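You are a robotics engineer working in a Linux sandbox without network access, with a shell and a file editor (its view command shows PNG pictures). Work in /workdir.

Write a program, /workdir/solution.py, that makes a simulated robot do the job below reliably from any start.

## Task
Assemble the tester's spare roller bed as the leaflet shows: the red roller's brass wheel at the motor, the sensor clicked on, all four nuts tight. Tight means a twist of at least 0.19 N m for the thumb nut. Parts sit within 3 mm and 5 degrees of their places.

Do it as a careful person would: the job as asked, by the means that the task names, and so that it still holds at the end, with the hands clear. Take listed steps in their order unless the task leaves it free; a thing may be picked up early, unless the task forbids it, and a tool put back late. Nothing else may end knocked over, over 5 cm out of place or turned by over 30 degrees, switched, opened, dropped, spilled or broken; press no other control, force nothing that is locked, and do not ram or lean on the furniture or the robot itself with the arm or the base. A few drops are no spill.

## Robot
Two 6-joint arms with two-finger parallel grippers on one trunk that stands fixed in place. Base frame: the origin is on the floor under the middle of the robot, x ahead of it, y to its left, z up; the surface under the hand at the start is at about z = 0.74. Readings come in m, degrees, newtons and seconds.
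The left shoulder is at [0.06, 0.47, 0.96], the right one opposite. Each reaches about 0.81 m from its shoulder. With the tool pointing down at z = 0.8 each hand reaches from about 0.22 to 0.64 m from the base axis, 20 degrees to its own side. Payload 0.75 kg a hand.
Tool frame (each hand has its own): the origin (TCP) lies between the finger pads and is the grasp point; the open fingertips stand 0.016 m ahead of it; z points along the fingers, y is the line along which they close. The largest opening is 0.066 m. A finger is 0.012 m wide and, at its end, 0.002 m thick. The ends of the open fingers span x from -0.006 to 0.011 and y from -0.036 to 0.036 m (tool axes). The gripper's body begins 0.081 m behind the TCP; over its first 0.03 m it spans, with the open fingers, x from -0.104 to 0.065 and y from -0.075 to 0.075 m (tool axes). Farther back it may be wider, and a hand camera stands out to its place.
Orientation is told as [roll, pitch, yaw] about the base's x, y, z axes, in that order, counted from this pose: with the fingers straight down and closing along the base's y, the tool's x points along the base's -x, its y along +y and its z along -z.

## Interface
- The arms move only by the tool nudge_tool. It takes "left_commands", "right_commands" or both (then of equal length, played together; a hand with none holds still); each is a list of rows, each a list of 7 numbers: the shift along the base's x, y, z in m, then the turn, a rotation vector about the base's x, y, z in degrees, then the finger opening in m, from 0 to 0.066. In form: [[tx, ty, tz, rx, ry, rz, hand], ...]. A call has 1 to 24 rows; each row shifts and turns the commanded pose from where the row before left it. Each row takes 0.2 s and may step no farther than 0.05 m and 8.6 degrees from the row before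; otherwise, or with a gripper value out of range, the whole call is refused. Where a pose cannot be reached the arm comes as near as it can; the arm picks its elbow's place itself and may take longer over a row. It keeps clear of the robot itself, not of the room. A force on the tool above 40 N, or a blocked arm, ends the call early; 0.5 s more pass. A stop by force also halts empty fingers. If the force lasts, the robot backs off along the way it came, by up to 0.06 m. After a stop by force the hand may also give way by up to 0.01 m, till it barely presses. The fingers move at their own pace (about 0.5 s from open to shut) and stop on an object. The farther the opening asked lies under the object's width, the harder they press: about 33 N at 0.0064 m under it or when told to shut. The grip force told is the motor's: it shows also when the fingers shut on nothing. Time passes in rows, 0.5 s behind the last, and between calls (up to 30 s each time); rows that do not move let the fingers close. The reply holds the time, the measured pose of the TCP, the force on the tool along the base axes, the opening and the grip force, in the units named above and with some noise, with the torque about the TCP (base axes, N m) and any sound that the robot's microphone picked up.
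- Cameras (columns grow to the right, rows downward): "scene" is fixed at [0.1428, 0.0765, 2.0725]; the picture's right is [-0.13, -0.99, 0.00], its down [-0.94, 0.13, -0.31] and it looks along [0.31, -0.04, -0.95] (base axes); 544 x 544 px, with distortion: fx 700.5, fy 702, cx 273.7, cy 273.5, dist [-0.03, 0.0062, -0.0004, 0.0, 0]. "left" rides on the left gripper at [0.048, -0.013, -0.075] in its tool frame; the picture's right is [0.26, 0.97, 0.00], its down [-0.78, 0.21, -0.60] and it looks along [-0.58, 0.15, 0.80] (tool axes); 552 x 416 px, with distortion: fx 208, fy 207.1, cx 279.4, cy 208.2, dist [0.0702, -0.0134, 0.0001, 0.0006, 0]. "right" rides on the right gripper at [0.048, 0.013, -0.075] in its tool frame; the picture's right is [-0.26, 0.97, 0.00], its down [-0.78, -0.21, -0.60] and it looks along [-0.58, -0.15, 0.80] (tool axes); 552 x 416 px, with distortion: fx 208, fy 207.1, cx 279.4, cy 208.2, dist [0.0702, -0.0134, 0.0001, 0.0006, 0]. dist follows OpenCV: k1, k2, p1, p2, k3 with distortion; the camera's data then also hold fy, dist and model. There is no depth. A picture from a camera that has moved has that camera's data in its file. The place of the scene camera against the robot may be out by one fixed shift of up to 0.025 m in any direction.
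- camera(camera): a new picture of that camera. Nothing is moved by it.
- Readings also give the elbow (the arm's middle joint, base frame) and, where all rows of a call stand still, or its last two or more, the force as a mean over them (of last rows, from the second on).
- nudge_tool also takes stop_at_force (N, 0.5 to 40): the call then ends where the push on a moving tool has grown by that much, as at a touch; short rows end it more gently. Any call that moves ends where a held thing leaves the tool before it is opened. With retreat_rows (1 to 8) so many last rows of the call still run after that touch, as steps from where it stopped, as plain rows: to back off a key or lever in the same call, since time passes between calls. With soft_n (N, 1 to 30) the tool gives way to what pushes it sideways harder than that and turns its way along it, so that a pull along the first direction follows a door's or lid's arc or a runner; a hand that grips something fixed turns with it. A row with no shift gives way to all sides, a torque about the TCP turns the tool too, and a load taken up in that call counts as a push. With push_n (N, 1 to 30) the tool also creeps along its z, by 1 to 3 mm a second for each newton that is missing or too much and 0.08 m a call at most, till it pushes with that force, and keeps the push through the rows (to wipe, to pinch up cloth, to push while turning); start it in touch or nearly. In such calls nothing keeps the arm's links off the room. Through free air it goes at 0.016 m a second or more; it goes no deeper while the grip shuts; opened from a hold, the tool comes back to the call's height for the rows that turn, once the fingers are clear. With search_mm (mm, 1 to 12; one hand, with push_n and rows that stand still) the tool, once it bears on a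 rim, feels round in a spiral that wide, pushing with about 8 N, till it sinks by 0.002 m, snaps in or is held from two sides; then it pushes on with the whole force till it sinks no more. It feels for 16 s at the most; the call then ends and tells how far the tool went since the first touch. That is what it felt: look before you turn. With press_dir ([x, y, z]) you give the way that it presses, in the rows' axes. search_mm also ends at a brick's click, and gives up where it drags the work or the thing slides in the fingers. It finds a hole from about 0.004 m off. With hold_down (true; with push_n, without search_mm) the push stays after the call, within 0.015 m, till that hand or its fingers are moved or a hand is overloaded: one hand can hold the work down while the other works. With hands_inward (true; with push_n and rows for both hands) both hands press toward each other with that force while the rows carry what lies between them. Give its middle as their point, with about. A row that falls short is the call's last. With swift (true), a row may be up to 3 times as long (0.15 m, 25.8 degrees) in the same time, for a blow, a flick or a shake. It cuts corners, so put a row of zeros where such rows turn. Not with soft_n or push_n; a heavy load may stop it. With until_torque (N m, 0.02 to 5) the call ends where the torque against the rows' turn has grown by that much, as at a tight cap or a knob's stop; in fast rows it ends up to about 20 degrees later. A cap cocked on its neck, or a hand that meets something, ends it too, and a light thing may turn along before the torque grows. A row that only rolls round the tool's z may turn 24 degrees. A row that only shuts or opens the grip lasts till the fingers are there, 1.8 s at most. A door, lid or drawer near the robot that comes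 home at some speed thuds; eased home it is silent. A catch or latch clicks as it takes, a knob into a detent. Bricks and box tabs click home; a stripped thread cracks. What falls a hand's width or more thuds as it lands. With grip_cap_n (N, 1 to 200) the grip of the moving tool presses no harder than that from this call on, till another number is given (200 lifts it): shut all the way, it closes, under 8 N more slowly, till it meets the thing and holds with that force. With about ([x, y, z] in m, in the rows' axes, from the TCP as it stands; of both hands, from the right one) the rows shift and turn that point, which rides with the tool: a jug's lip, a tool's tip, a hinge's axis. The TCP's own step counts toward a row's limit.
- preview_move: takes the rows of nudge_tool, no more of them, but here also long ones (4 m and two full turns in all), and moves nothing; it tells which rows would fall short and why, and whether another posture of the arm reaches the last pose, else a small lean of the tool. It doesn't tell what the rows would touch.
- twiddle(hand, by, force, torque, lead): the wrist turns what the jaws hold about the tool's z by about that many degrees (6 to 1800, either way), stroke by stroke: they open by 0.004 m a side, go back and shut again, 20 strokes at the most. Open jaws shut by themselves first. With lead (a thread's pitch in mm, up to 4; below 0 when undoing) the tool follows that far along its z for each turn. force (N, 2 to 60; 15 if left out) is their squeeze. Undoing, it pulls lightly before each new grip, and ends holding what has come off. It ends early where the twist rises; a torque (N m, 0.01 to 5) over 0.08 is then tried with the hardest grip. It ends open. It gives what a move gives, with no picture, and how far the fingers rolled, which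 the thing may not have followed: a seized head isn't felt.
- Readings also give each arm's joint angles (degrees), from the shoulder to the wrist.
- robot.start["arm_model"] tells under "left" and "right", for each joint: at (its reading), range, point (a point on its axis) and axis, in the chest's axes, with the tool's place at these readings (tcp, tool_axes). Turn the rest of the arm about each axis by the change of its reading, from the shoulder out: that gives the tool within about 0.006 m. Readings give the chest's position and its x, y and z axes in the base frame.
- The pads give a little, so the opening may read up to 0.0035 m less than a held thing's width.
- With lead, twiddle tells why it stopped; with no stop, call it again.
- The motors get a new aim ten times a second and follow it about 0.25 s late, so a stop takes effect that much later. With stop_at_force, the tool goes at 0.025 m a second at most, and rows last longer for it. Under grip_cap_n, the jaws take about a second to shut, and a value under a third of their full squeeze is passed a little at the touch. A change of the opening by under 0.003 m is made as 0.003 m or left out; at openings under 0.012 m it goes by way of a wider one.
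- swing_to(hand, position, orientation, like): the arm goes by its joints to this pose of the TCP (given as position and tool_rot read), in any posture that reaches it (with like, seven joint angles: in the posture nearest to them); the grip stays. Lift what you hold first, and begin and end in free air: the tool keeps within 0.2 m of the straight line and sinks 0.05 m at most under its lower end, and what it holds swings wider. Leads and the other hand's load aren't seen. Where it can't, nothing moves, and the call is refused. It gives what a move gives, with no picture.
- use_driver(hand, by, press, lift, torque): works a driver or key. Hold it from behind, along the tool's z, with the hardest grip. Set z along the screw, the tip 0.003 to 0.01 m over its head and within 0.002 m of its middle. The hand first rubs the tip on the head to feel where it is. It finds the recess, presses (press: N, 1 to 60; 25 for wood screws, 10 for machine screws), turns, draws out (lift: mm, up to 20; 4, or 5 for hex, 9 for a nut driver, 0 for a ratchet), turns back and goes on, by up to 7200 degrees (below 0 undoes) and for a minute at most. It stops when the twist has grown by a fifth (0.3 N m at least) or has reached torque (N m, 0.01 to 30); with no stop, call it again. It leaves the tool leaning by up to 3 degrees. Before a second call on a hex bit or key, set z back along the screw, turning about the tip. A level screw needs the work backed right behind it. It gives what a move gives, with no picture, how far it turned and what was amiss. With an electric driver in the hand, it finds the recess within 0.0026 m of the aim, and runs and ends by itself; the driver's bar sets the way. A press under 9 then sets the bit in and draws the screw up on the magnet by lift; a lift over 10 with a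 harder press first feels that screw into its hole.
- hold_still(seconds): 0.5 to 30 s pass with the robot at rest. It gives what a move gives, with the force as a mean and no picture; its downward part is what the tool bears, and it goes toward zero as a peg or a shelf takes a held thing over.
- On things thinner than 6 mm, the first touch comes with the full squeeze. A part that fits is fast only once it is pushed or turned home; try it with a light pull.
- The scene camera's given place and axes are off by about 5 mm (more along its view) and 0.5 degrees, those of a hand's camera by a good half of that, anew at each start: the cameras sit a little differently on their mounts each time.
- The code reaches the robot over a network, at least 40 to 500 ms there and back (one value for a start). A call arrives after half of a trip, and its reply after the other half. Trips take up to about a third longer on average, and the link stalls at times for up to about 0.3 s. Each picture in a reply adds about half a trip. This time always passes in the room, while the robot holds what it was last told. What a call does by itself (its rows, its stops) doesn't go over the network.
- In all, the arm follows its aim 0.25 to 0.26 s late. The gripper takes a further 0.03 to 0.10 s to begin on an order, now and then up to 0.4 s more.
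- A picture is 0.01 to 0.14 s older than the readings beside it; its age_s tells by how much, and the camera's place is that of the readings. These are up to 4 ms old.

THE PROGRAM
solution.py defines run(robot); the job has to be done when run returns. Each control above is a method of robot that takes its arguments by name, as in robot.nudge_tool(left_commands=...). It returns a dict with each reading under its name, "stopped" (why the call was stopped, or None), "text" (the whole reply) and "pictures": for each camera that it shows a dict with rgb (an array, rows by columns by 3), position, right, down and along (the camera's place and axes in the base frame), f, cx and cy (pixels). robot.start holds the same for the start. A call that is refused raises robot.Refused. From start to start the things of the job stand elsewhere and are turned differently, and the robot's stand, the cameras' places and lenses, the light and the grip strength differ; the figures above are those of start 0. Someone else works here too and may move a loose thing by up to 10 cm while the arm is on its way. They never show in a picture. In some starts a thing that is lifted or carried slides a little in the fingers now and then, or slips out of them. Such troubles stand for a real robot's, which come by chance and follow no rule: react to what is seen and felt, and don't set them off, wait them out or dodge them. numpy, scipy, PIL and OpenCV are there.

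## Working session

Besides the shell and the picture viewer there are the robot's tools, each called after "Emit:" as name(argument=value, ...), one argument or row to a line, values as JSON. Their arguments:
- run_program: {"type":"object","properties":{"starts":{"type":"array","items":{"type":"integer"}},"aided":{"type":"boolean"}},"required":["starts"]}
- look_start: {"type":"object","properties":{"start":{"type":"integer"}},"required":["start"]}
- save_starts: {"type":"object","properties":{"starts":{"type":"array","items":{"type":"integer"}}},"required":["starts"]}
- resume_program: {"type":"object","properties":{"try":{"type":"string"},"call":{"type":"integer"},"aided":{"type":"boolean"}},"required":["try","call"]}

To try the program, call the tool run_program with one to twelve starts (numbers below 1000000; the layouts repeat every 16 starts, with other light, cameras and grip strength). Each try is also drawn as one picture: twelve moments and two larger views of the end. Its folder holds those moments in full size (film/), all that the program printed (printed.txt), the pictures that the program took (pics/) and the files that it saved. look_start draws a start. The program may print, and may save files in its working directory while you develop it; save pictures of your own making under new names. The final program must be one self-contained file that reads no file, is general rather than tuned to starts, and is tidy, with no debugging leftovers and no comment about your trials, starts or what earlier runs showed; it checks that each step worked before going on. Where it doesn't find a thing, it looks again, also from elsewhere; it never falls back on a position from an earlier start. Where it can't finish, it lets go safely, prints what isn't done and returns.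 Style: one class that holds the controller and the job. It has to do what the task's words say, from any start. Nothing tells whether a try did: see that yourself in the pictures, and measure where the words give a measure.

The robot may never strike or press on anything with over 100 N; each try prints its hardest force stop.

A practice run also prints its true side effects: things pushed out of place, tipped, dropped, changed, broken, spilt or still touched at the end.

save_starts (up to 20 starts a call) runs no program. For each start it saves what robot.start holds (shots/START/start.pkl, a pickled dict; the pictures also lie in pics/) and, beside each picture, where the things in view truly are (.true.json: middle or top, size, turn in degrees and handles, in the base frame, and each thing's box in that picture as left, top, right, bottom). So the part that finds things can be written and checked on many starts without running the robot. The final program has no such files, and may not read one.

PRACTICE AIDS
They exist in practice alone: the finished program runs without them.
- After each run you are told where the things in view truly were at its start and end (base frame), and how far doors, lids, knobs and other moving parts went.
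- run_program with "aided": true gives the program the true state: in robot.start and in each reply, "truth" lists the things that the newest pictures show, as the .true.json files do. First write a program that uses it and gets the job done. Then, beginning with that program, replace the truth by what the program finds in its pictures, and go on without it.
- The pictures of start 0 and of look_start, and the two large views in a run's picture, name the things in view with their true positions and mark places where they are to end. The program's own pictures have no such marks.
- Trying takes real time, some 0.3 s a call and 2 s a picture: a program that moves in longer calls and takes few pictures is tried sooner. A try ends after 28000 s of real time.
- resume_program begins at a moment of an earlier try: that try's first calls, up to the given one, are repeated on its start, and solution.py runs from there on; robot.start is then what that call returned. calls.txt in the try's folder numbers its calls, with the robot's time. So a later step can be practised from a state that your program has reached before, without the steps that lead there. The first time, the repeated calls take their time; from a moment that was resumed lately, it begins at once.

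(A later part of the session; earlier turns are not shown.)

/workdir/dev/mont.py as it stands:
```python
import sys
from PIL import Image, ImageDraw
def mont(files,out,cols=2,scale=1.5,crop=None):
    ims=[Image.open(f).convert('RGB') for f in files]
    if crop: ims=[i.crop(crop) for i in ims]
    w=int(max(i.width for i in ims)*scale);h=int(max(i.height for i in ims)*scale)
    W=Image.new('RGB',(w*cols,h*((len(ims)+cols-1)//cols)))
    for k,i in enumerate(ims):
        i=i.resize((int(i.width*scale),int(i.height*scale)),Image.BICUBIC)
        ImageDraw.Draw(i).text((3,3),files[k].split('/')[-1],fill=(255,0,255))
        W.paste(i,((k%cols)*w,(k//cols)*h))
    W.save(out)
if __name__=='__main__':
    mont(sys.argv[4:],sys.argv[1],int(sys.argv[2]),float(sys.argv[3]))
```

View /workdir/pics/a.png

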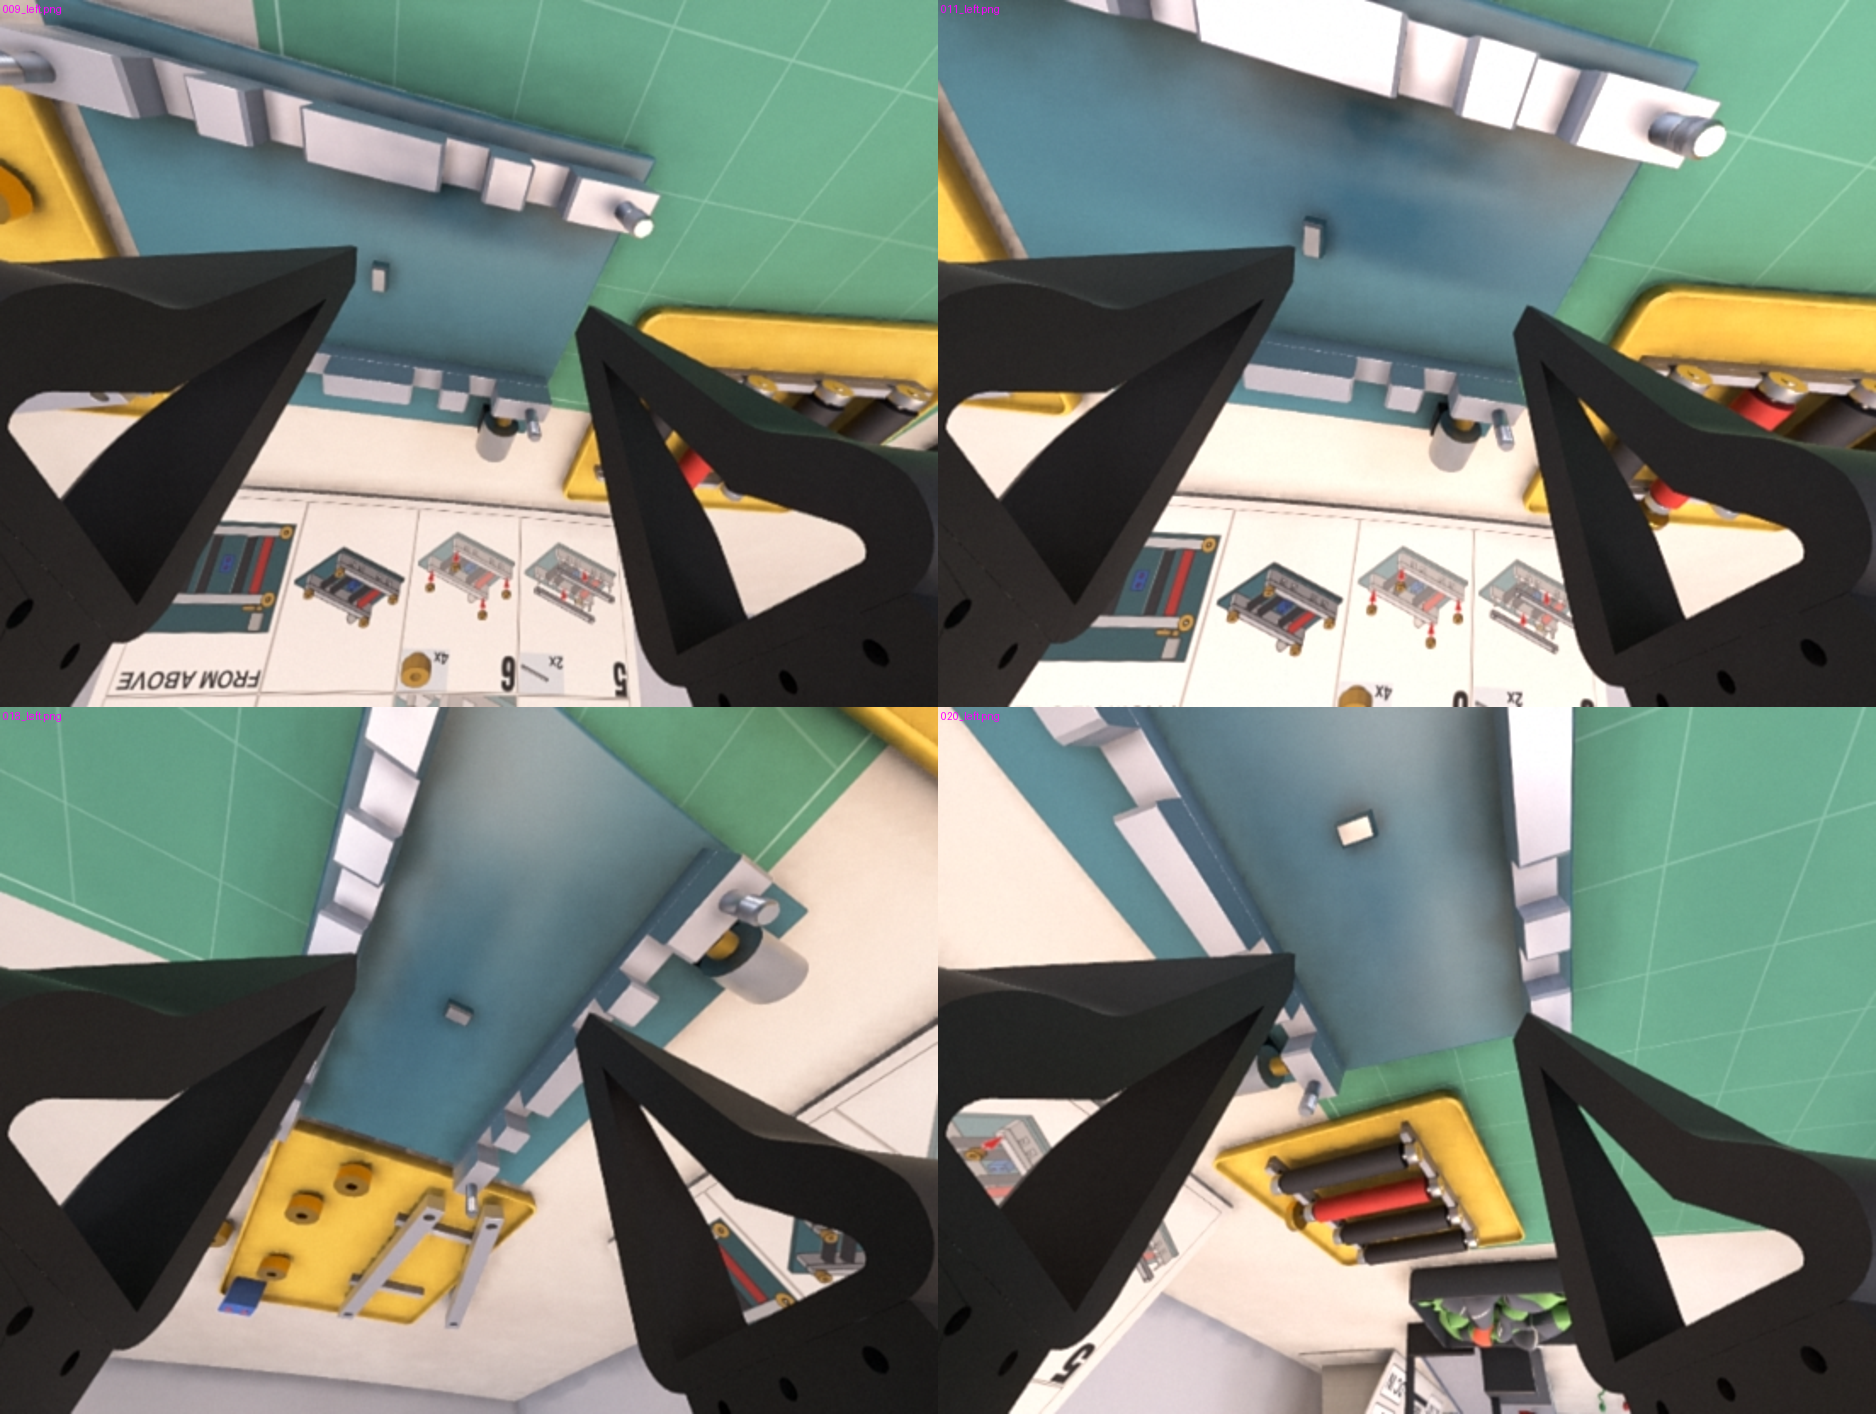

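View /workdir/pics/b.png

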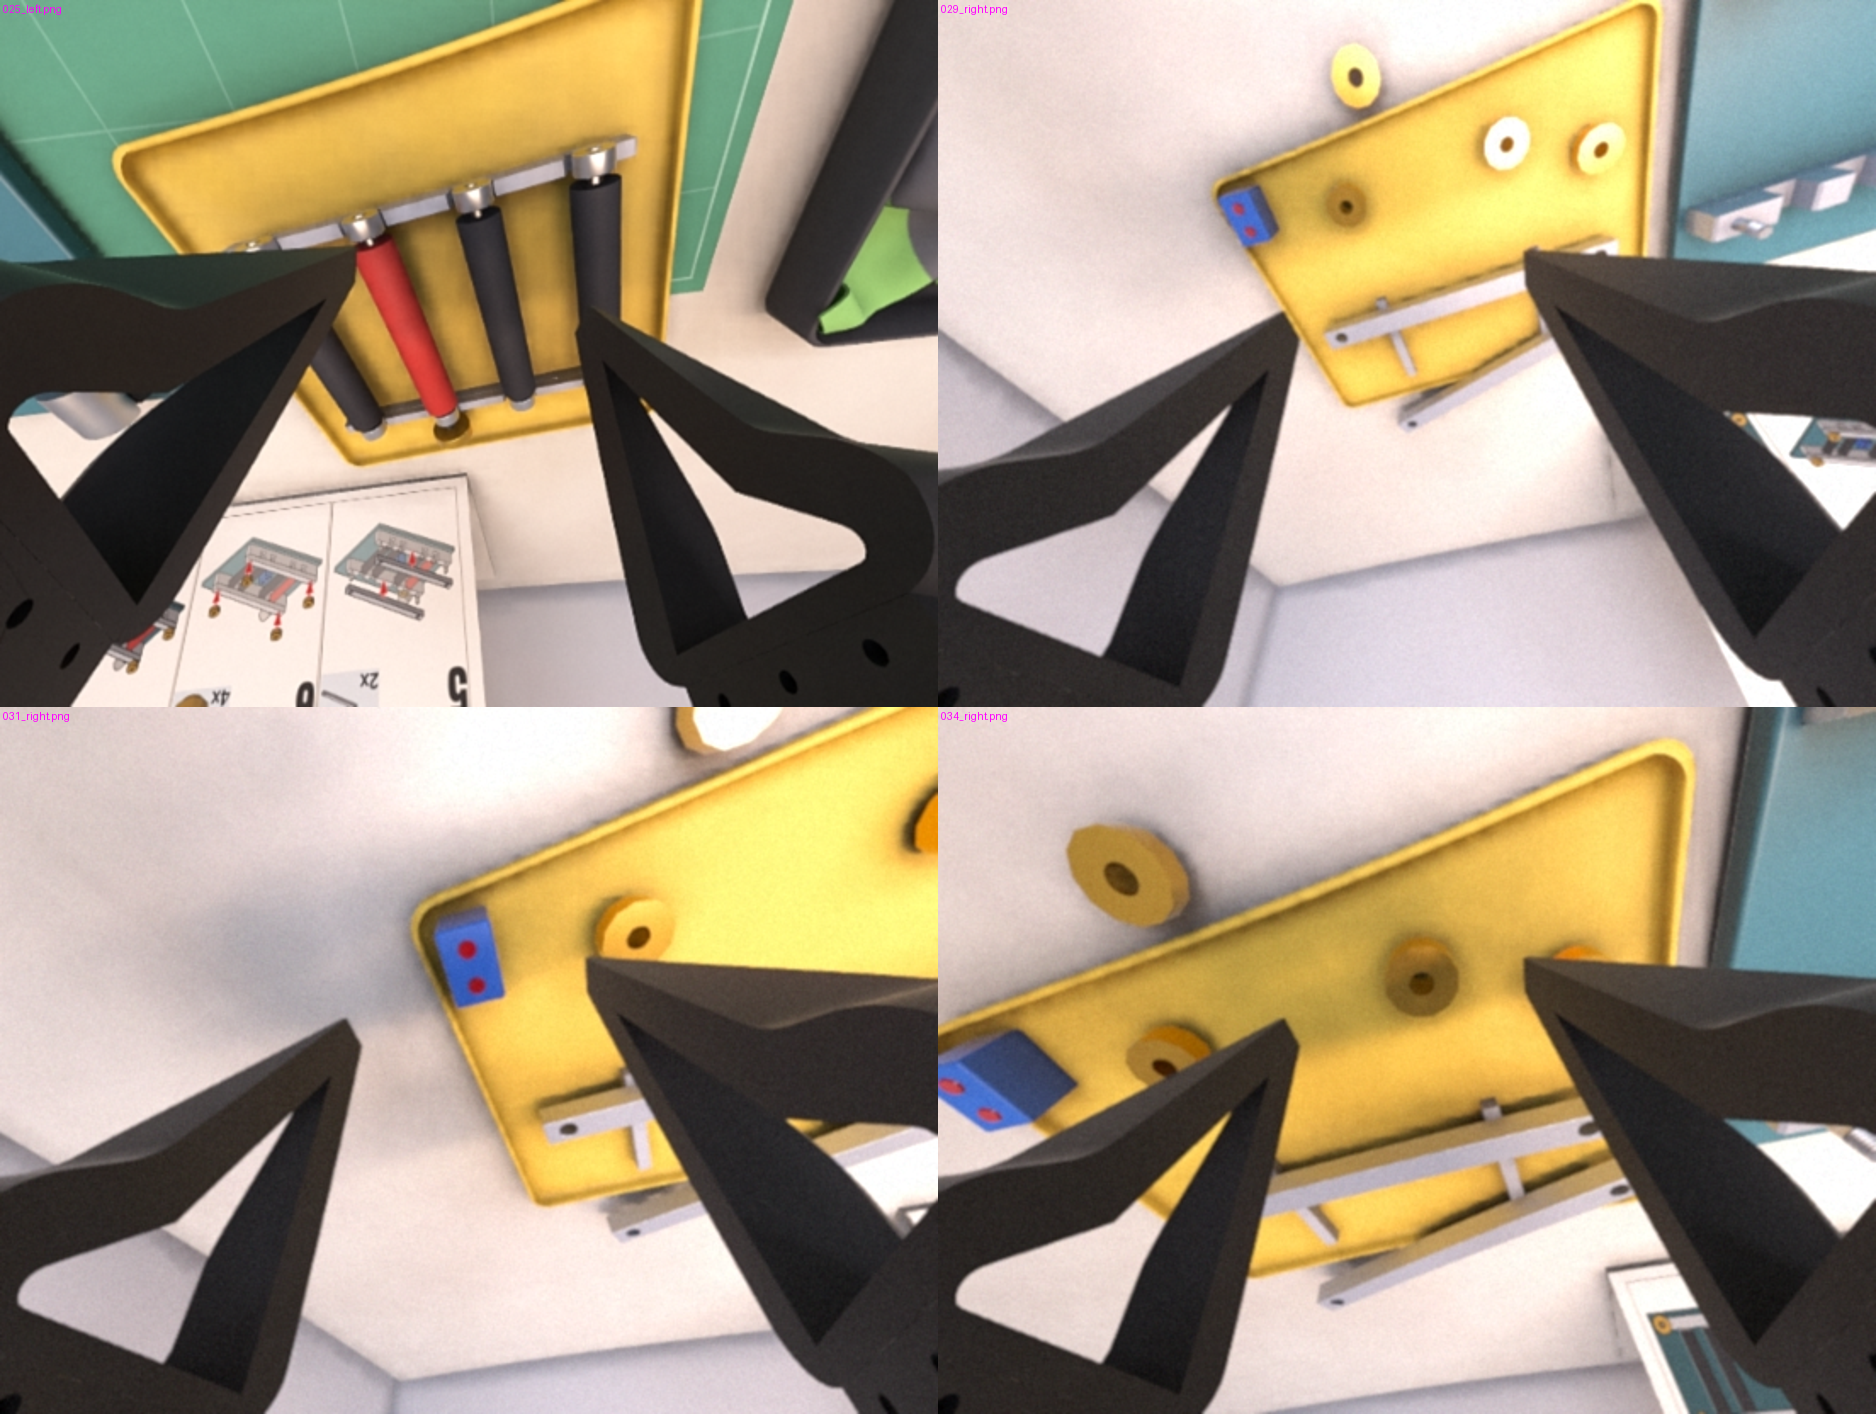

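View /workdir/pics/c.png

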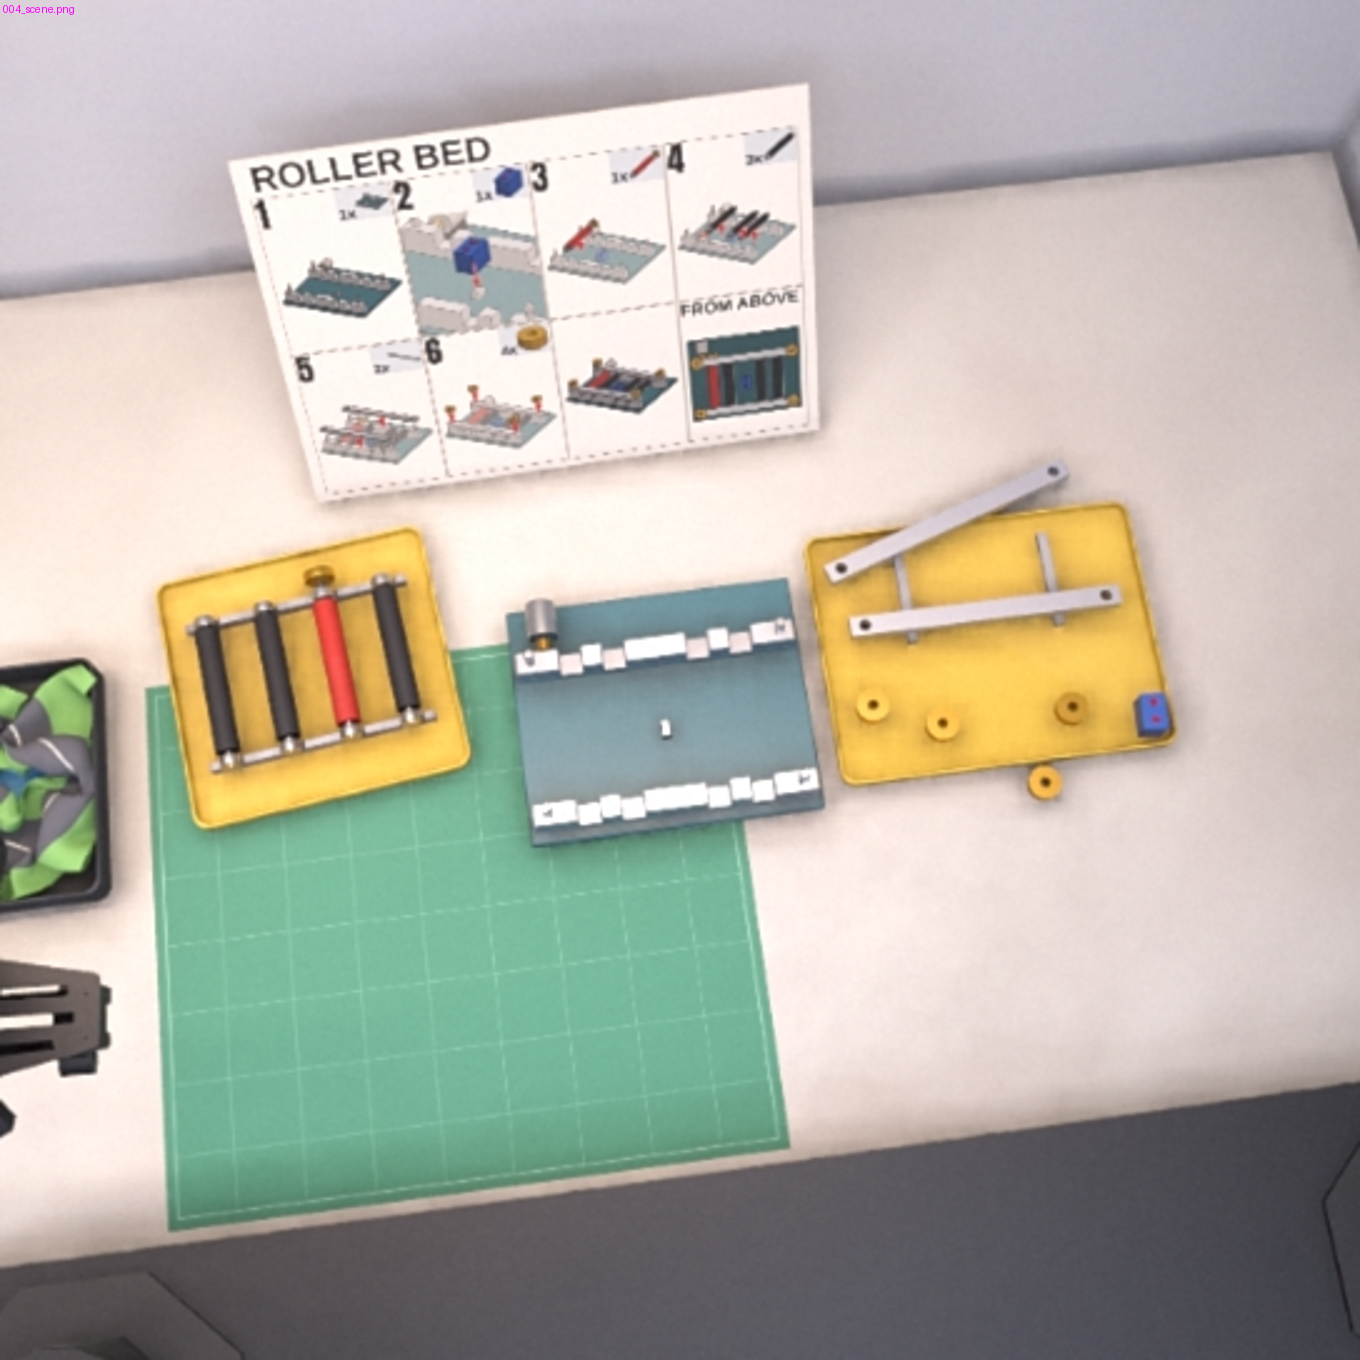

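```bash
cd /workdir; cat > dev/geo.py <<'EOF'
import numpy as np, cv2, json
from PIL import Image
from scipy.spatial.transform import Rotation as Rot
class Cam:
    def __init__(s,d,rgb=None):
        s.p=np.array(d['position'],float); R=np.array([d['right'],d['down'],d['along']],float).T
        u,_,vt=np.linalg.svd(R); s.R=u@vt
        s.K=np.array([[d['f'],0,d['cx']],[0,d.get('fy',d['f']),d['cy']],[0,0,1.]]); s.D=np.array(d.get('dist',[0]*5),float)
        s.rgb=d.get('rgb') if rgb is None else rgb
    def proj(s,P):
        P=np.atleast_2d(np.asarray(P,float)); c=(P-s.p)@s.R
        x=c[:,0]/c[:,2];y=c[:,1]/c[:,2];r=x*x+y*y;k1,k2,p1,p2,k3=s.D
        f=1+k1*r+k2*r*r+k3*r**3
        return np.stack([s.K[0,0]*(x*f+2*p1*x*y+p2*(r+2*x*x))+s.K[0,2],s.K[1,1]*(y*f+p1*(r+2*y*y)+2*p2*x*y)+s.K[1,2]],1)
    def ray(s,uv):
        uv=np.atleast_2d(np.asarray(uv,float))
        n=cv2.undistortPointsIter(uv[:,None],s.K,s.D,None,None,(3,30,1e-9))[:,0]
        return np.c_[n,np.ones(len(n))]@s.R.T
    def onz(s,uv,z):
        d=s.ray(uv); return s.p+d*((z-s.p[2])/d[:,2])[:,None]
def load(f):
    f=f.replace('.png','')
    return Cam(json.load(open(f+'.json')),np.array(Image.open(f+'.png').convert('RGB')))
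EOF
python3 - <<'EOF'
import sys; sys.path.insert(0,'dev')
from geo import *
c=load('runs/003_start0/pics/004_scene.png')
f=lambda uv,z: print(np.round(c.onz((np.array(uv)+.5)/2.5-.5,z),4))
f([[506,614],[787,578],[824,806],[531,845]],0.746)
f([[517,653],[793,619],[817,770],[534,803],[535,825],[818,790]],0.775)
f([[665,728]],0.755)
f([[170,1230],[790,1147],[147,688],[1360,1082],[245,1240]],0.74)
f([[873,705],[942,723],[1071,707],[1045,782]],0.759)
EOF
python3 -c "
from PIL import Image
for n,b in [('009_left',(170,30,400,290)),('018_left',(240,60,500,330)),('020_left',(80,0,380,260))]:
    im=Image.open(f'runs/003_start0/pics/{n}.png').crop(b); im.resize((im.width*5,im.height*5),Image.BICUBIC).save(f'pics/z{n}.png')
"
```

```text
[[ 0.6572  0.1542  0.746 ]
 [ 0.6581 -0.0759  0.746 ]
 [ 0.4655 -0.0759  0.746 ]
 [ 0.4648  0.1541  0.746 ]]
[[ 0.6123  0.1471  0.775 ]
 [ 0.6118 -0.072   0.775 ]
 [ 0.4873 -0.0717  0.775 ]
 [ 0.49    0.1466  0.775 ]
 [ 0.4728  0.1477  0.775 ]
 [ 0.4715 -0.07    0.775 ]]
[[0.5421 0.0392 0.755 ]]
[[ 0.2149  0.4464  0.74  ]
 [ 0.2143 -0.0113  0.74  ]
 [ 0.6346  0.447   0.74  ]
 [ 0.2032 -0.4421  0.74  ]
 [ 0.201   0.3923  0.74  ]]
[[ 0.538  -0.1254  0.759 ]
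 [ 0.5163 -0.1767  0.759 ]
 [ 0.5158 -0.28    0.759 ]
 [ 0.4585 -0.2477  0.759 ]]
```

View /workdir/pics/z018_left.png

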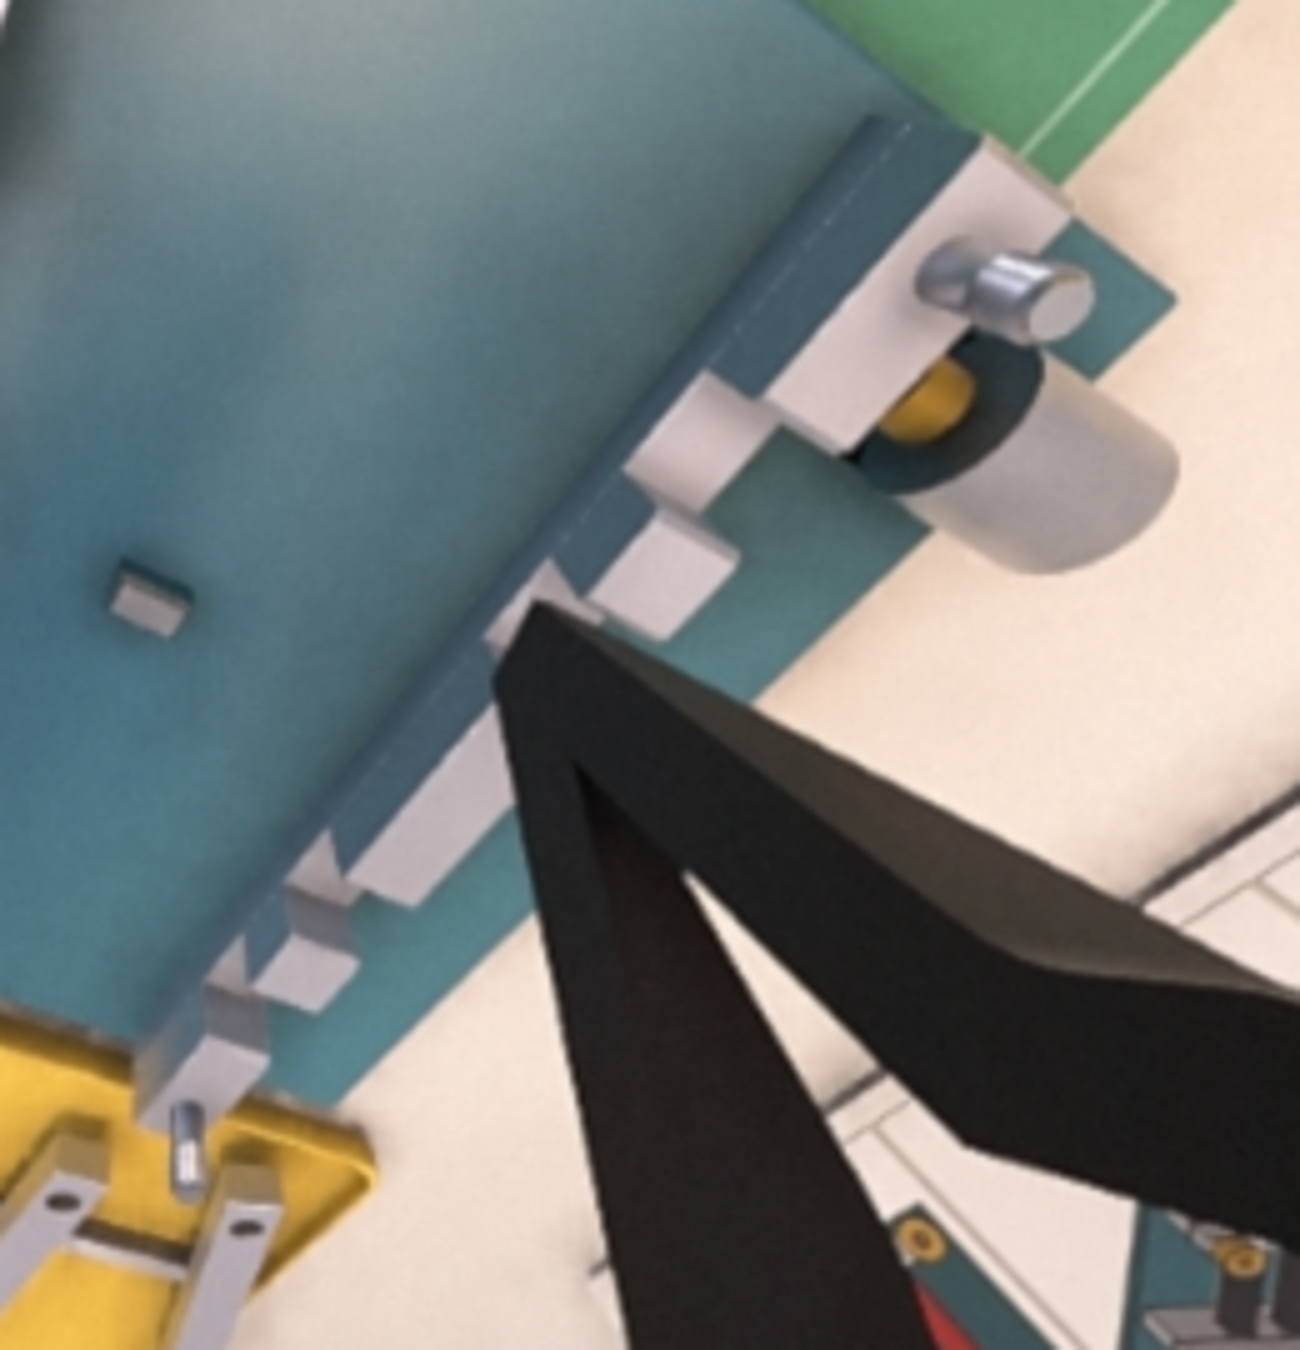

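```bash
cd /workdir; cat > dev/ex.py <<'EOF'
import numpy as np, pickle, os, time
from scipy.spatial.transform import Rotation as Rot
np.set_printoptions(precision=4,suppress=True,linewidth=200)
R0=np.diag([-1.,1,-1])
def rot_of(rpy): return Rot.from_euler('xyz',rpy,degrees=True).as_matrix()@R0
def rv(a): return Rot.from_rotvec(a,degrees=True).as_matrix()
class X:
    def __init__(s,robot):
        s.r=robot; s.last=robot.start; s.log=[]; s.truth=robot.start.get('truth')
        s.cmd={h:s.pose(h) for h in('left','right')}; s.g={h:0.066 for h in s.cmd}
    def pose(s,h): return np.array(s.last[h+'_position']),rot_of(s.last[h+'_tool_rot'])
    def show(s,h,tag=''):
        l=s.last
        print(tag,h,l[h+'_position'],l[h+'_tool_rot'],'F',l[h+'_force'],'T',l[h+'_ft_torque'],'g',l[h+'_grip_width'],l[h+'_grasp_force'],'q',l[h+'_joint angles'],l['stopped'],l['time'])
        ex=[t for t in l['text'].split('\n') if not t.startswith(('left_','right_','chest','time','left joints','right joints'))]
        if ex: print('     ',ex)
    def go(s,h,p,R=None,g=None,step=0.03,**k):
        p0,Ra=s.cmd[h]
        if R is None: R=Ra
        if g is not None: s.g[h]=g
        p=np.array(p,float)
        r=Rot.from_matrix(R@Ra.T).as_rotvec(degrees=True)
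        n=int(max(1,np.ceil(np.linalg.norm(p-p0)/step),np.ceil(np.linalg.norm(r)/7)))
        rows=[list((p-p0)/n)+list(r/n)+[s.g[h]]]*n
        s.cmd[h]=(p,R)
        while rows:
            s.last=s.r.nudge_tool(**{h+'_commands':[[float(x) for x in r] for r in rows[:24]]},**k); rows=rows[24:]
            s.show(h,'go %s'%p)
            if s.last['stopped']: s.cmd[h]=s.pose(h); break
        if np.linalg.norm(s.pose(h)[0]-p)>0.015: s.cmd[h]=s.pose(h)
    def rel(s,h,d,**k): s.go(h,s.cmd[h][0]+np.array(d),**k)
    def grip(s,h,g,n=3,**k):
        s.g[h]=g; s.last=s.r.nudge_tool(**{h+'_commands':[[0,0,0,0,0,0,g]]*n},**k); s.show(h,'grip')
    def snap(s,c):
        r=s.r.camera(camera=c); s.log.append((c,r,s.last)); s.truth=r.get('truth'); return r
    def tr(s,*names):
        for o in s.truth or []:
            if any(n in o['name'] for n in names): print('   T',o['name'],o['centre'],o.get('yaw'),o.get('tilt'),o.get('foot_top_z'))
    def save(s): pickle.dump(s.log,open('log.pkl','wb'))
EOF
cat > solution.py <<'EOF'
import sys; sys.path.insert(0,'/workdir/dev')
from ex import *
def run(robot):
    x=X(robot)
    x.go('right',[0.3,-0.5,1.05],rot_of([0,0,0]))
    R=rv([-25,0,0])@rot_of([0,0,-90])
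    print(R)
    x.go('left',[0.457,0.031,0.86],R,g=0.05); x.snap('left')
    x.go('left',[0.457,0.031,0.80]); x.snap('left')
    x.go('left',[0.457,0.031,0.772],step=0.01); x.snap('left')
    x.grip('left',0.0,5); x.snap('left');x.snap('scene'); x.tr('frame')
    for i in range(4):
        x.rel('left',[-0.045,-0.01,0],step=0.008); x.snap('scene'); x.tr('frame')
    x.snap('left')
    x.grip('left',0.05)
    x.rel('left',[0,0.04,0.1])
    x.go('left',[0.3,0.45,1.0],rot_of([0,0,0]))
    x.snap('scene'); x.tr('frame')
    x.save()
EOF
```

```text
(no output)
```

Emit:
run_program(
  starts=[0],
  aided=true,
)

```text
start 0: the program ran to its end; ended at 21 s after 23 calls; force stops 2, the hardest at 40 N; side effects: none; picture: runs/004_start0/film.png
truly, at the start (base frame, m): roller bed frame middle [0.536, 0.031, 0.77], turned -90.0 degrees; drive roller middle [0.612, 0.284, 0.759], turned -83.0 degrees; idle roller middle [0.593, 0.378, 0.759], turned -83.0 degrees; idle roller middle [0.599, 0.331, 0.759], turned -83.0 degrees; idle roller middle [0.61, 0.235, 0.759], turned -83.0 degrees; clamp bar middle [0.58, -0.235, 0.758], turned -90.0 degrees; clamp bar middle [0.661, -0.219, 0.758], turned 108.0 degrees; speed sensor middle [0.479, -0.35, 0.756], turned -95.0 degrees; thumb nut middle [0.515, -0.133, 0.751], turned 90.0 degrees; thumb nut middle [0.493, -0.185, 0.751], turned 90.0 degrees; thumb nut middle [0.436, -0.257, 0.747], turned -140.0 degrees; thumb nut middle [0.493, -0.289, 0.751], turned 90.0 degrees; clamp tray middle [0.56, -0.235, 0.746], turned -90.0 degrees; roller tray middle [0.602, 0.306, 0.748], turned -83.0 degrees
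truly, at the end (base frame, m): roller bed frame middle [0.496, 0.048, 0.77], turned -92.0 degrees; drive roller middle [0.612, 0.284, 0.759], turned -83.0 degrees; idle roller middle [0.593, 0.378, 0.759], turned -83.0 degrees; idle roller middle [0.599, 0.331, 0.759], turned -83.0 degrees; idle roller middle [0.61, 0.235, 0.759], turned -83.0 degrees; clamp bar middle [0.58, -0.235, 0.758], turned -90.0 degrees; clamp bar middle [0.661, -0.219, 0.758], turned 108.0 degrees; speed sensor middle [0.479, -0.35, 0.756], turned -95.0 degrees; thumb nut middle [0.515, -0.133, 0.751], turned 90.0 degrees; thumb nut middle [0.493, -0.185, 0.751], turned 90.0 degrees; thumb nut middle [0.436, -0.257, 0.747], turned -140.0 degrees; thumb nut middle [0.493, -0.289, 0.751], turned 90.0 degrees; roller tray middle [0.602, 0.306, 0.748], turned -83.0 degrees; clamp tray middle [0.56, -0.235, 0.746], turned -90.0 degrees
17.3, -1.5] T [0.05, 0.33, -0.34] g 0.0257 33.5 q [41.7, 47.5, 0.0, 76.1, 27.7, 40.1, -63.7] None 12.3
   T roller bed frame [0.53, 0.035, 0.77] -91.0 0 [0.74, 0.8]
go [0.4049 0.0328 0.7728] left [0.4326, 0.0506, 0.7722] [2.3, -25.8, -85.7] F [31.7, -10.0, -1.0] T [0.1, 0.2, -0.57] g 0.0261 33.0 q [42.9, 44.0, 0.0, 83.4, 27.7, 34.8, -62.7] None 14.2
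   T roller bed frame [0.512, 0.04, 0.77] -92.0 0 [0.74, 0.8]
go [0.3876 0.0406 0.7722] left [0.4271, 0.051, 0.7726] [2.8, -25.9, -86.0] F [-4.7, 3.8, -0.1] T [-0.09, 0.13, -0.24] g 0.0261 33.3 q [43.5, 43.1, 0.0, 85.2, 27.9, 33.4, -63.0] stopped in row 3 (left hand): the arm was blocked; the commanded pose is now the measured one 15.4
      ['stops so far: 1', 'stopped in row 3 (left hand): the arm was blocked; the commanded pose is now the measured one']
   T roller bed frame [0.507, 0.042, 0.77] -92.0 0 [0.74, 0.8]
go [0.3821 0.041  0.7726] left [0.4198, 0.0576, 0.7733] [5.5, -26.4, -86.0] F [28.4, -16.1, -4.3] T [0.16, 0.97, -1.09] g 0.0269 32.9 q [44.2, 40.7, 0.0, 90.4, 28.3, 28.0, -63.2] None 17.3
      ['stops so far: 1']
   T roller bed frame [0.5, 0.045, 0.77] -92.0 0 [0.74, 0.8]
grip left [0.4067, 0.0548, 0.7706] [3.7, -25.7, -84.0] F [11.9, -4.7, -6.1] T [-0.08, 0.23, -0.19] g 0.0512 3.9 q [45.5, 40.4, 0.0, 91.3, 27.5, 28.3, -59.8] None 18.9
      ['stops so far: 1']
go [0.4198 0.0976 0.8733] left [0.4051, 0.0651, 0.7884] [3.7, -25.3, -84.4] F [-4.1, 5.9, 3.2] T [0.16, 0.06, -0.13] g 0.0501 0.2 q [44.8, 37.1, 0.0, 93.4, 26.3, 29.9, -59.6] stopped in row 3 (left hand): the force on the tool passed its limit at 40 N (the readings are from after the stop); the commanded pose is now the measured one 20.0
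      ['stops so far: 2, the hardest at 40 N', 'stopped in row 3 (left hand): the force on the tool passed its limit at 40 N (the readings are from after the stop); the commanded pose is now the measured one']
go [0.3  0.45 1.  ] left [0.3973, 0.093, 0.797] [2.0, -23.6, -77.1] F [-6.5, 5.5, 2.0] T [-0.1, -0.26, 0.02] g 0.0499 0.0 q [43.9, 32.5, 0.0, 99.6, 23.1, 28.8, -51.2] stopped in row 3 (left hand): the force on the tool passed its limit at 40 N (the readings are from after the stop); the commanded pose is now the measured one 21.1
      ['stops so far: 3, the hardest at 40 N', 'stopped in row 3 (left hand): the force on the tool passed its limit at 40 N (the readings are from after the stop); the commanded pose is now the measured one']
   T roller bed frame [0.496, 0.048, 0.77] -92.0 0 [0.74, 0.8]
```

```bash
cd /workdir; cat runs/004_start0/printed.txt | cut -c1-330 | head -24; P=runs/004_start0/pics; ls $P/*.png; python3 dev/mont.py pics/a.png 3 1.2 $(ls $P/*left.png | tail -n +2) $(ls $P/*scene.png | tail -1)
```

```text
go [ 0.3  -0.5   1.05] right [0.3026, -0.501, 1.0568] [0.3, -0.3, -0.2] F [7.6, -1.3, 2.6] T [-0.09, -0.27, -0.02] g 0.066 0.0 q [-7.6, -21.8, 0.0, 112.6, 0.4, 89.0, -7.5] None 2.8
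[[-0.      1.      0.    ]
 [ 0.9063  0.     -0.4226]
 [-0.4226 -0.     -0.9063]]
go [0.457 0.031 0.86 ] left [0.4543, 0.0343, 0.856] [-1.6, -24.6, -89.8] F [-9.5, 8.8, 1.1] T [-0.05, -0.23, 0.11] g 0.0501 0.0 q [41.4, 43.5, 0.0, 65.7, 23.0, 57.3, -59.1] None 6.2
go [0.457 0.031 0.8  ] left [0.4571, 0.0316, 0.8028] [-1.4, -25.0, -90.1] F [1.9, -1.3, 4.1] T [0.13, 0.16, -0.12] g 0.0501 0.1 q [41.4, 48.8, 0.0, 66.7, 25.3, 51.3, -62.8] None 7.2
go [0.457 0.031 0.772] left [0.4548, 0.0333, 0.773] [-1.5, -25.1, -90.0] F [1.6, -1.1, 3.7] T [0.12, 0.16, -0.14] g 0.0501 0.1 q [41.3, 51.3, 0.0, 68.0, 26.8, 47.9, -65.0] None 8.5
grip left [0.4566, 0.0333, 0.7733] [-2.4, -25.3, -87.2] F [1.4, -1.8, 4.7] T [0.04, 0.4, 0.16] g 0.0254 32.8 q [41.2, 51.3, 0.0, 68.1, 27.1, 47.5, -62.8] None 10.4
   T roller bed frame [0.536, 0.031, 0.77] -90.0 0 [0.74, 0.8]
go [0.412 0.021 0.772] left [0.4499, 0.0428, 0.7728] [0.9, -26.0, -86.7] F [31.0, -17.3, -1.5] T [0.05, 0.33, -0.34] g 0.0257 33.5 q [41.7, 47.5, 0.0, 76.1, 27.7, 40.1, -63.7] None 12.3
   T roller bed frame [0.53, 0.035, 0.77] -91.0 0 [0.74, 0.8]
go [0.4049 0.0328 0.7728] left [0.4326, 0.0506, 0.7722] [2.3, -25.8, -85.7] F [31.7, -10.0, -1.0] T [0.1, 0.2, -0.57] g 0.0261 33.0 q [42.9, 44.0, 0.0, 83.4, 27.7, 34.8, -62.7] None 14.2
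   T roller bed frame [0.512, 0.04, 0.77] -92.0 0 [0.74, 0.8]
go [0.3876 0.0406 0.7722] left [0.4271, 0.051, 0.7726] [2.8, -25.9, -86.0] F [-4.7, 3.8, -0.1] T [-0.09, 0.13, -0.24] g 0.0261 33.3 q [43.5, 43.1, 0.0, 85.2, 27.9, 33.4, -63.0] stopped in row 3 (left hand): the arm was blocked; the commanded pose is now the measured one 15.4
      ['stops so far: 1', 'stopped in row 3 (left hand): the arm was blocked; the commanded pose is now the measured one']
   T roller bed frame [0.507, 0.042, 0.77] -92.0 0 [0.74, 0.8]
go [0.3821 0.041  0.7726] left [0.4198, 0.0576, 0.7733] [5.5, -26.4, -86.0] F [28.4, -16.1, -4.3] T [0.16, 0.97, -1.09] g 0.0269 32.9 q [44.2, 40.7, 0.0, 90.4, 28.3, 28.0, -63.2] None 17.3
      ['stops so far: 1']
   T roller bed frame [0.5, 0.045, 0.77] -92.0 0 [0.74, 0.8]
grip left [0.4067, 0.0548, 0.7706] [3.7, -25.7, -84.0] F [11.9, -4.7, -6.1] T [-0.08, 0.23, -0.19] g 0.0512 3.9 q [45.5, 40.4, 0.0, 91.3, 27.5, 28.3, -59.8] None 18.9
      ['stops so far: 1']
go [0.4198 0.0976 0.8733] left [0.4051, 0.0651, 0.7884] [3.7, -25.3, -84.4] F [-4.1, 5.9, 3.2] T [0.16, 0.06, -0.13] g 0.0501 0.2 q [44.8, 37.1, 0.0, 93.4, 26.3, 29.9, -59.6] stopped in row 3 (left hand): the force on the tool passed its limit at 40 N (the readings are from after the stop); the commanded pose is now the measured
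      ['stops so far: 2, the hardest at 40 N', 'stopped in row 3 (left hand): the force on the tool passed its limit at 40 N (the readings are from after the stop); the commanded pose is now the measured one']
go [0.3  0.45 1.  ] left [0.3973, 0.093, 0.797] [2.0, -23.6, -77.1] F [-6.5, 5.5, 2.0] T [-0.1, -0.26, 0.02] g 0.0499 0.0 q [43.9, 32.5, 0.0, 99.6, 23.1, 28.8, -51.2] stopped in row 3 (left hand): the force on the tool passed its limit at 40 N (the readings are from after the stop); the commanded pose is now the measured one 21.
runs/004_start0/pics/000_left.png
runs/004_start0/pics/000_right.png
runs/004_start0/pics/000_scene.png
runs/004_start0/pics/004_left.png
runs/004_start0/pics/006_left.png
runs/004_start0/pics/008_left.png
runs/004_start0/pics/010_left.png
runs/004_start0/pics/011_scene.png
runs/004_start0/pics/013_scene.png
runs/004_start0/pics/015_scene.png
runs/004_start0/pics/017_scene.png
runs/004_start0/pics/019_scene.png
runs/004_start0/pics/020_left.png
runs/004_start0/pics/024_scene.png
```

View /workdir/pics/a.png

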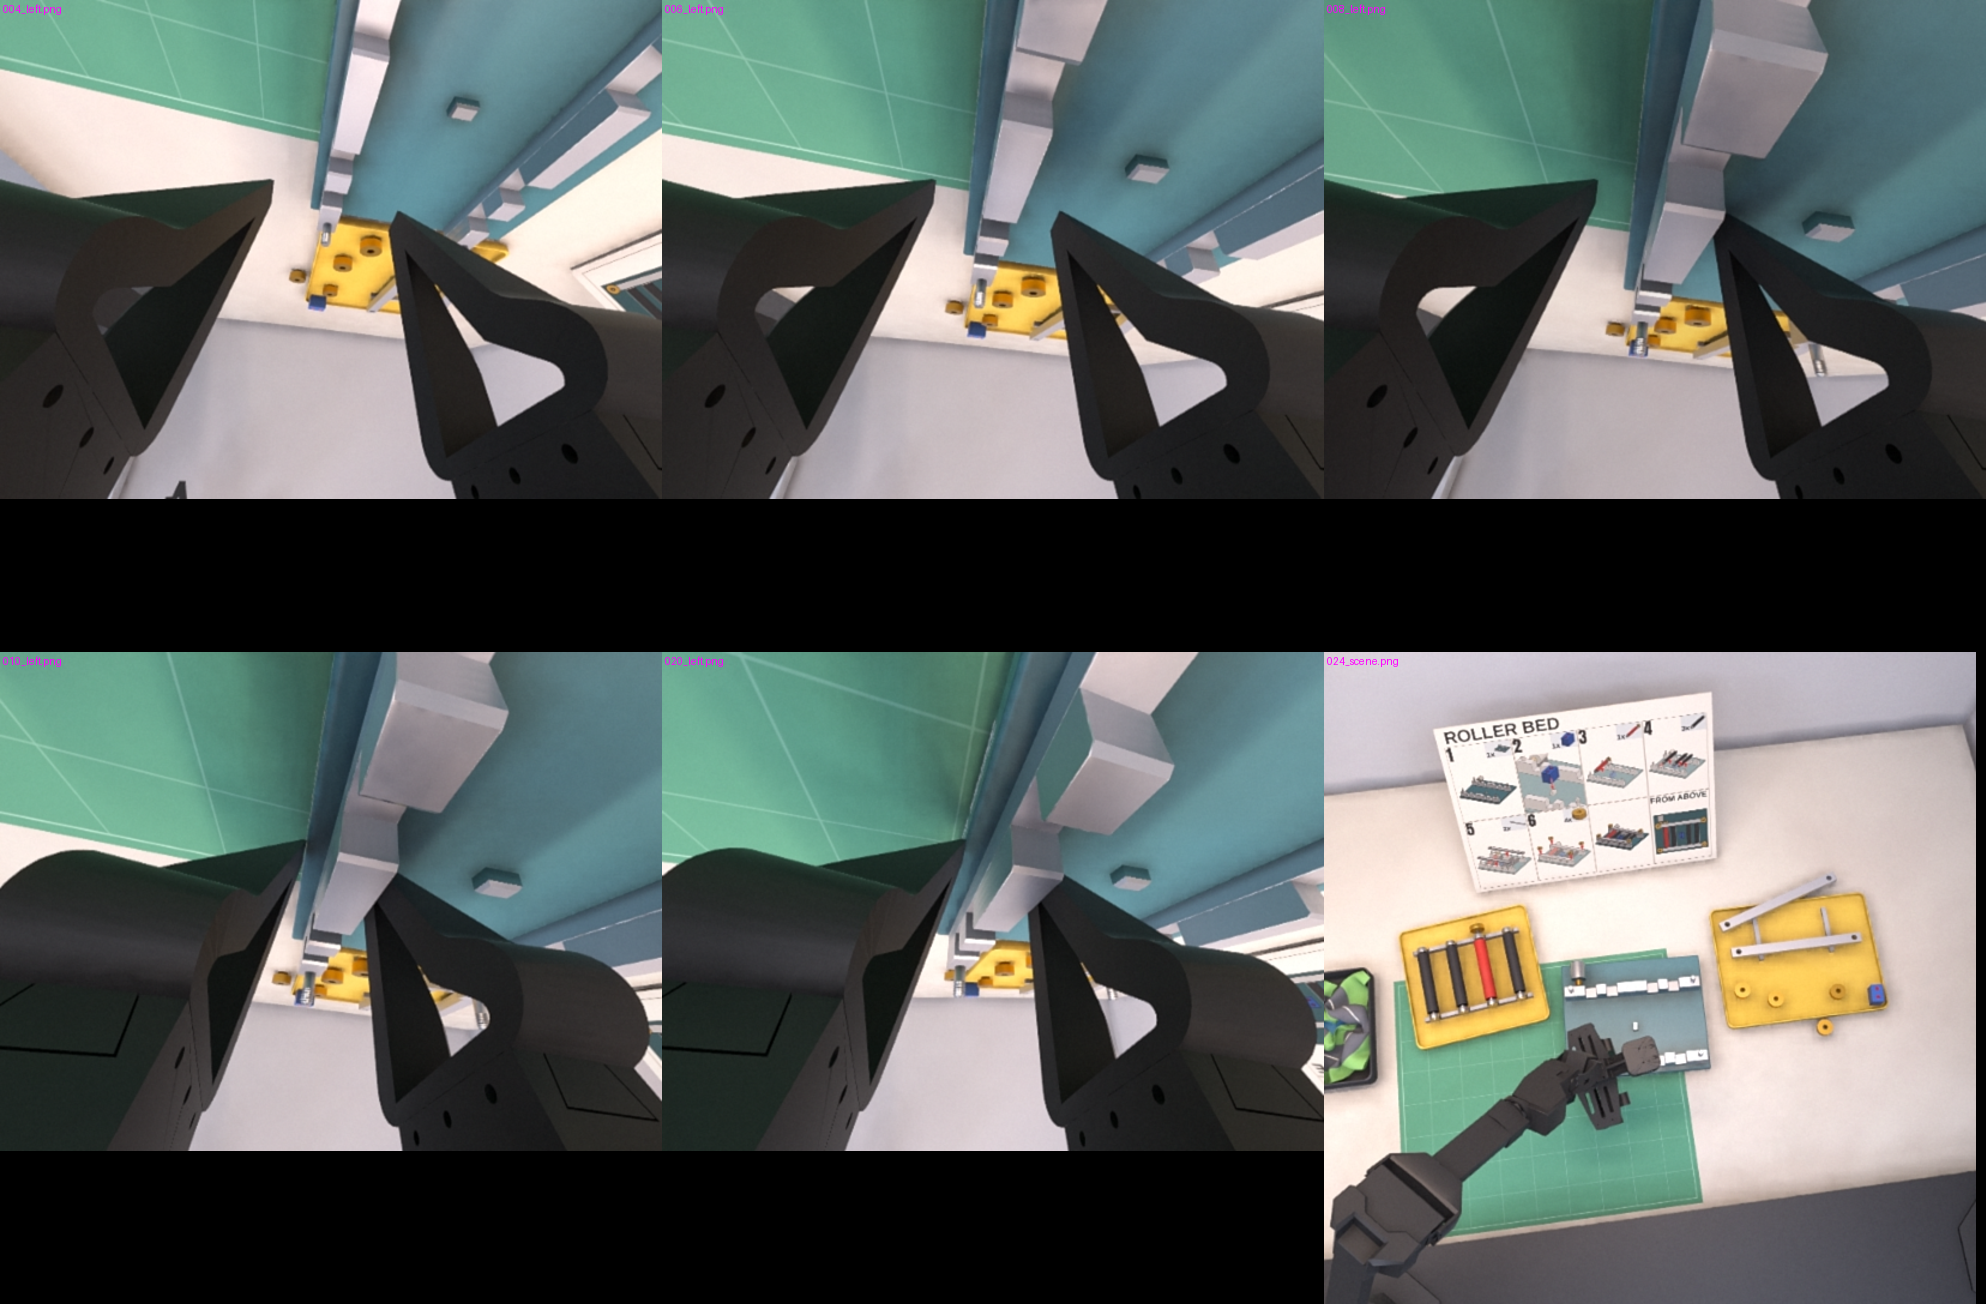

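```bash
cd /workdir; cat > solution.py <<'EOF'
import sys; sys.path.insert(0,'/workdir/dev')
from ex import *
SH={'left':np.array([0.06,0.47,0.96]),'right':np.array([0.06,-0.47,0.96])}
def run(robot):
    x=X(robot); rng=np.random.default_rng(1)
    x.go('right',[0.3,-0.5,1.05],rot_of([0,0,0]))
    x.go('left',[0.3,0.45,1.0],rot_of([0,0,0]))
    x.snap('scene')
    f=[o for o in x.truth if 'frame' in o['name']][0]; c=np.array(f['centre'])
    print(robot.preview_move(left_commands=[[0.5,-0.3,0,0,0,0,0.066]])['text'])
    for h,sg in (('left',1),('right',-1)):
        yaws=np.r_[np.linspace(0,-150,12),np.linspace(-140,80,18)]*sg
        for yaw in yaws:
            for k in range(1000):
                p=c+[rng.uniform(-0.11,0.06),rng.uniform(-0.1,0.1),0]; p[2]=rng.uniform(0.84,0.92)
                R=rv(np.r_[rng.normal(0,9,2),0])@rot_of([0,0,yaw])
                if np.linalg.norm(p-0.2*R[:,2]-SH[h])<0.585: break
            x.go(h,p,R); x.snap(h)
        x.go(h,[0.3,0.45*sg,1.0],rot_of([0,0,0]))
    x.save()
EOF
```

```text
(no output)
```

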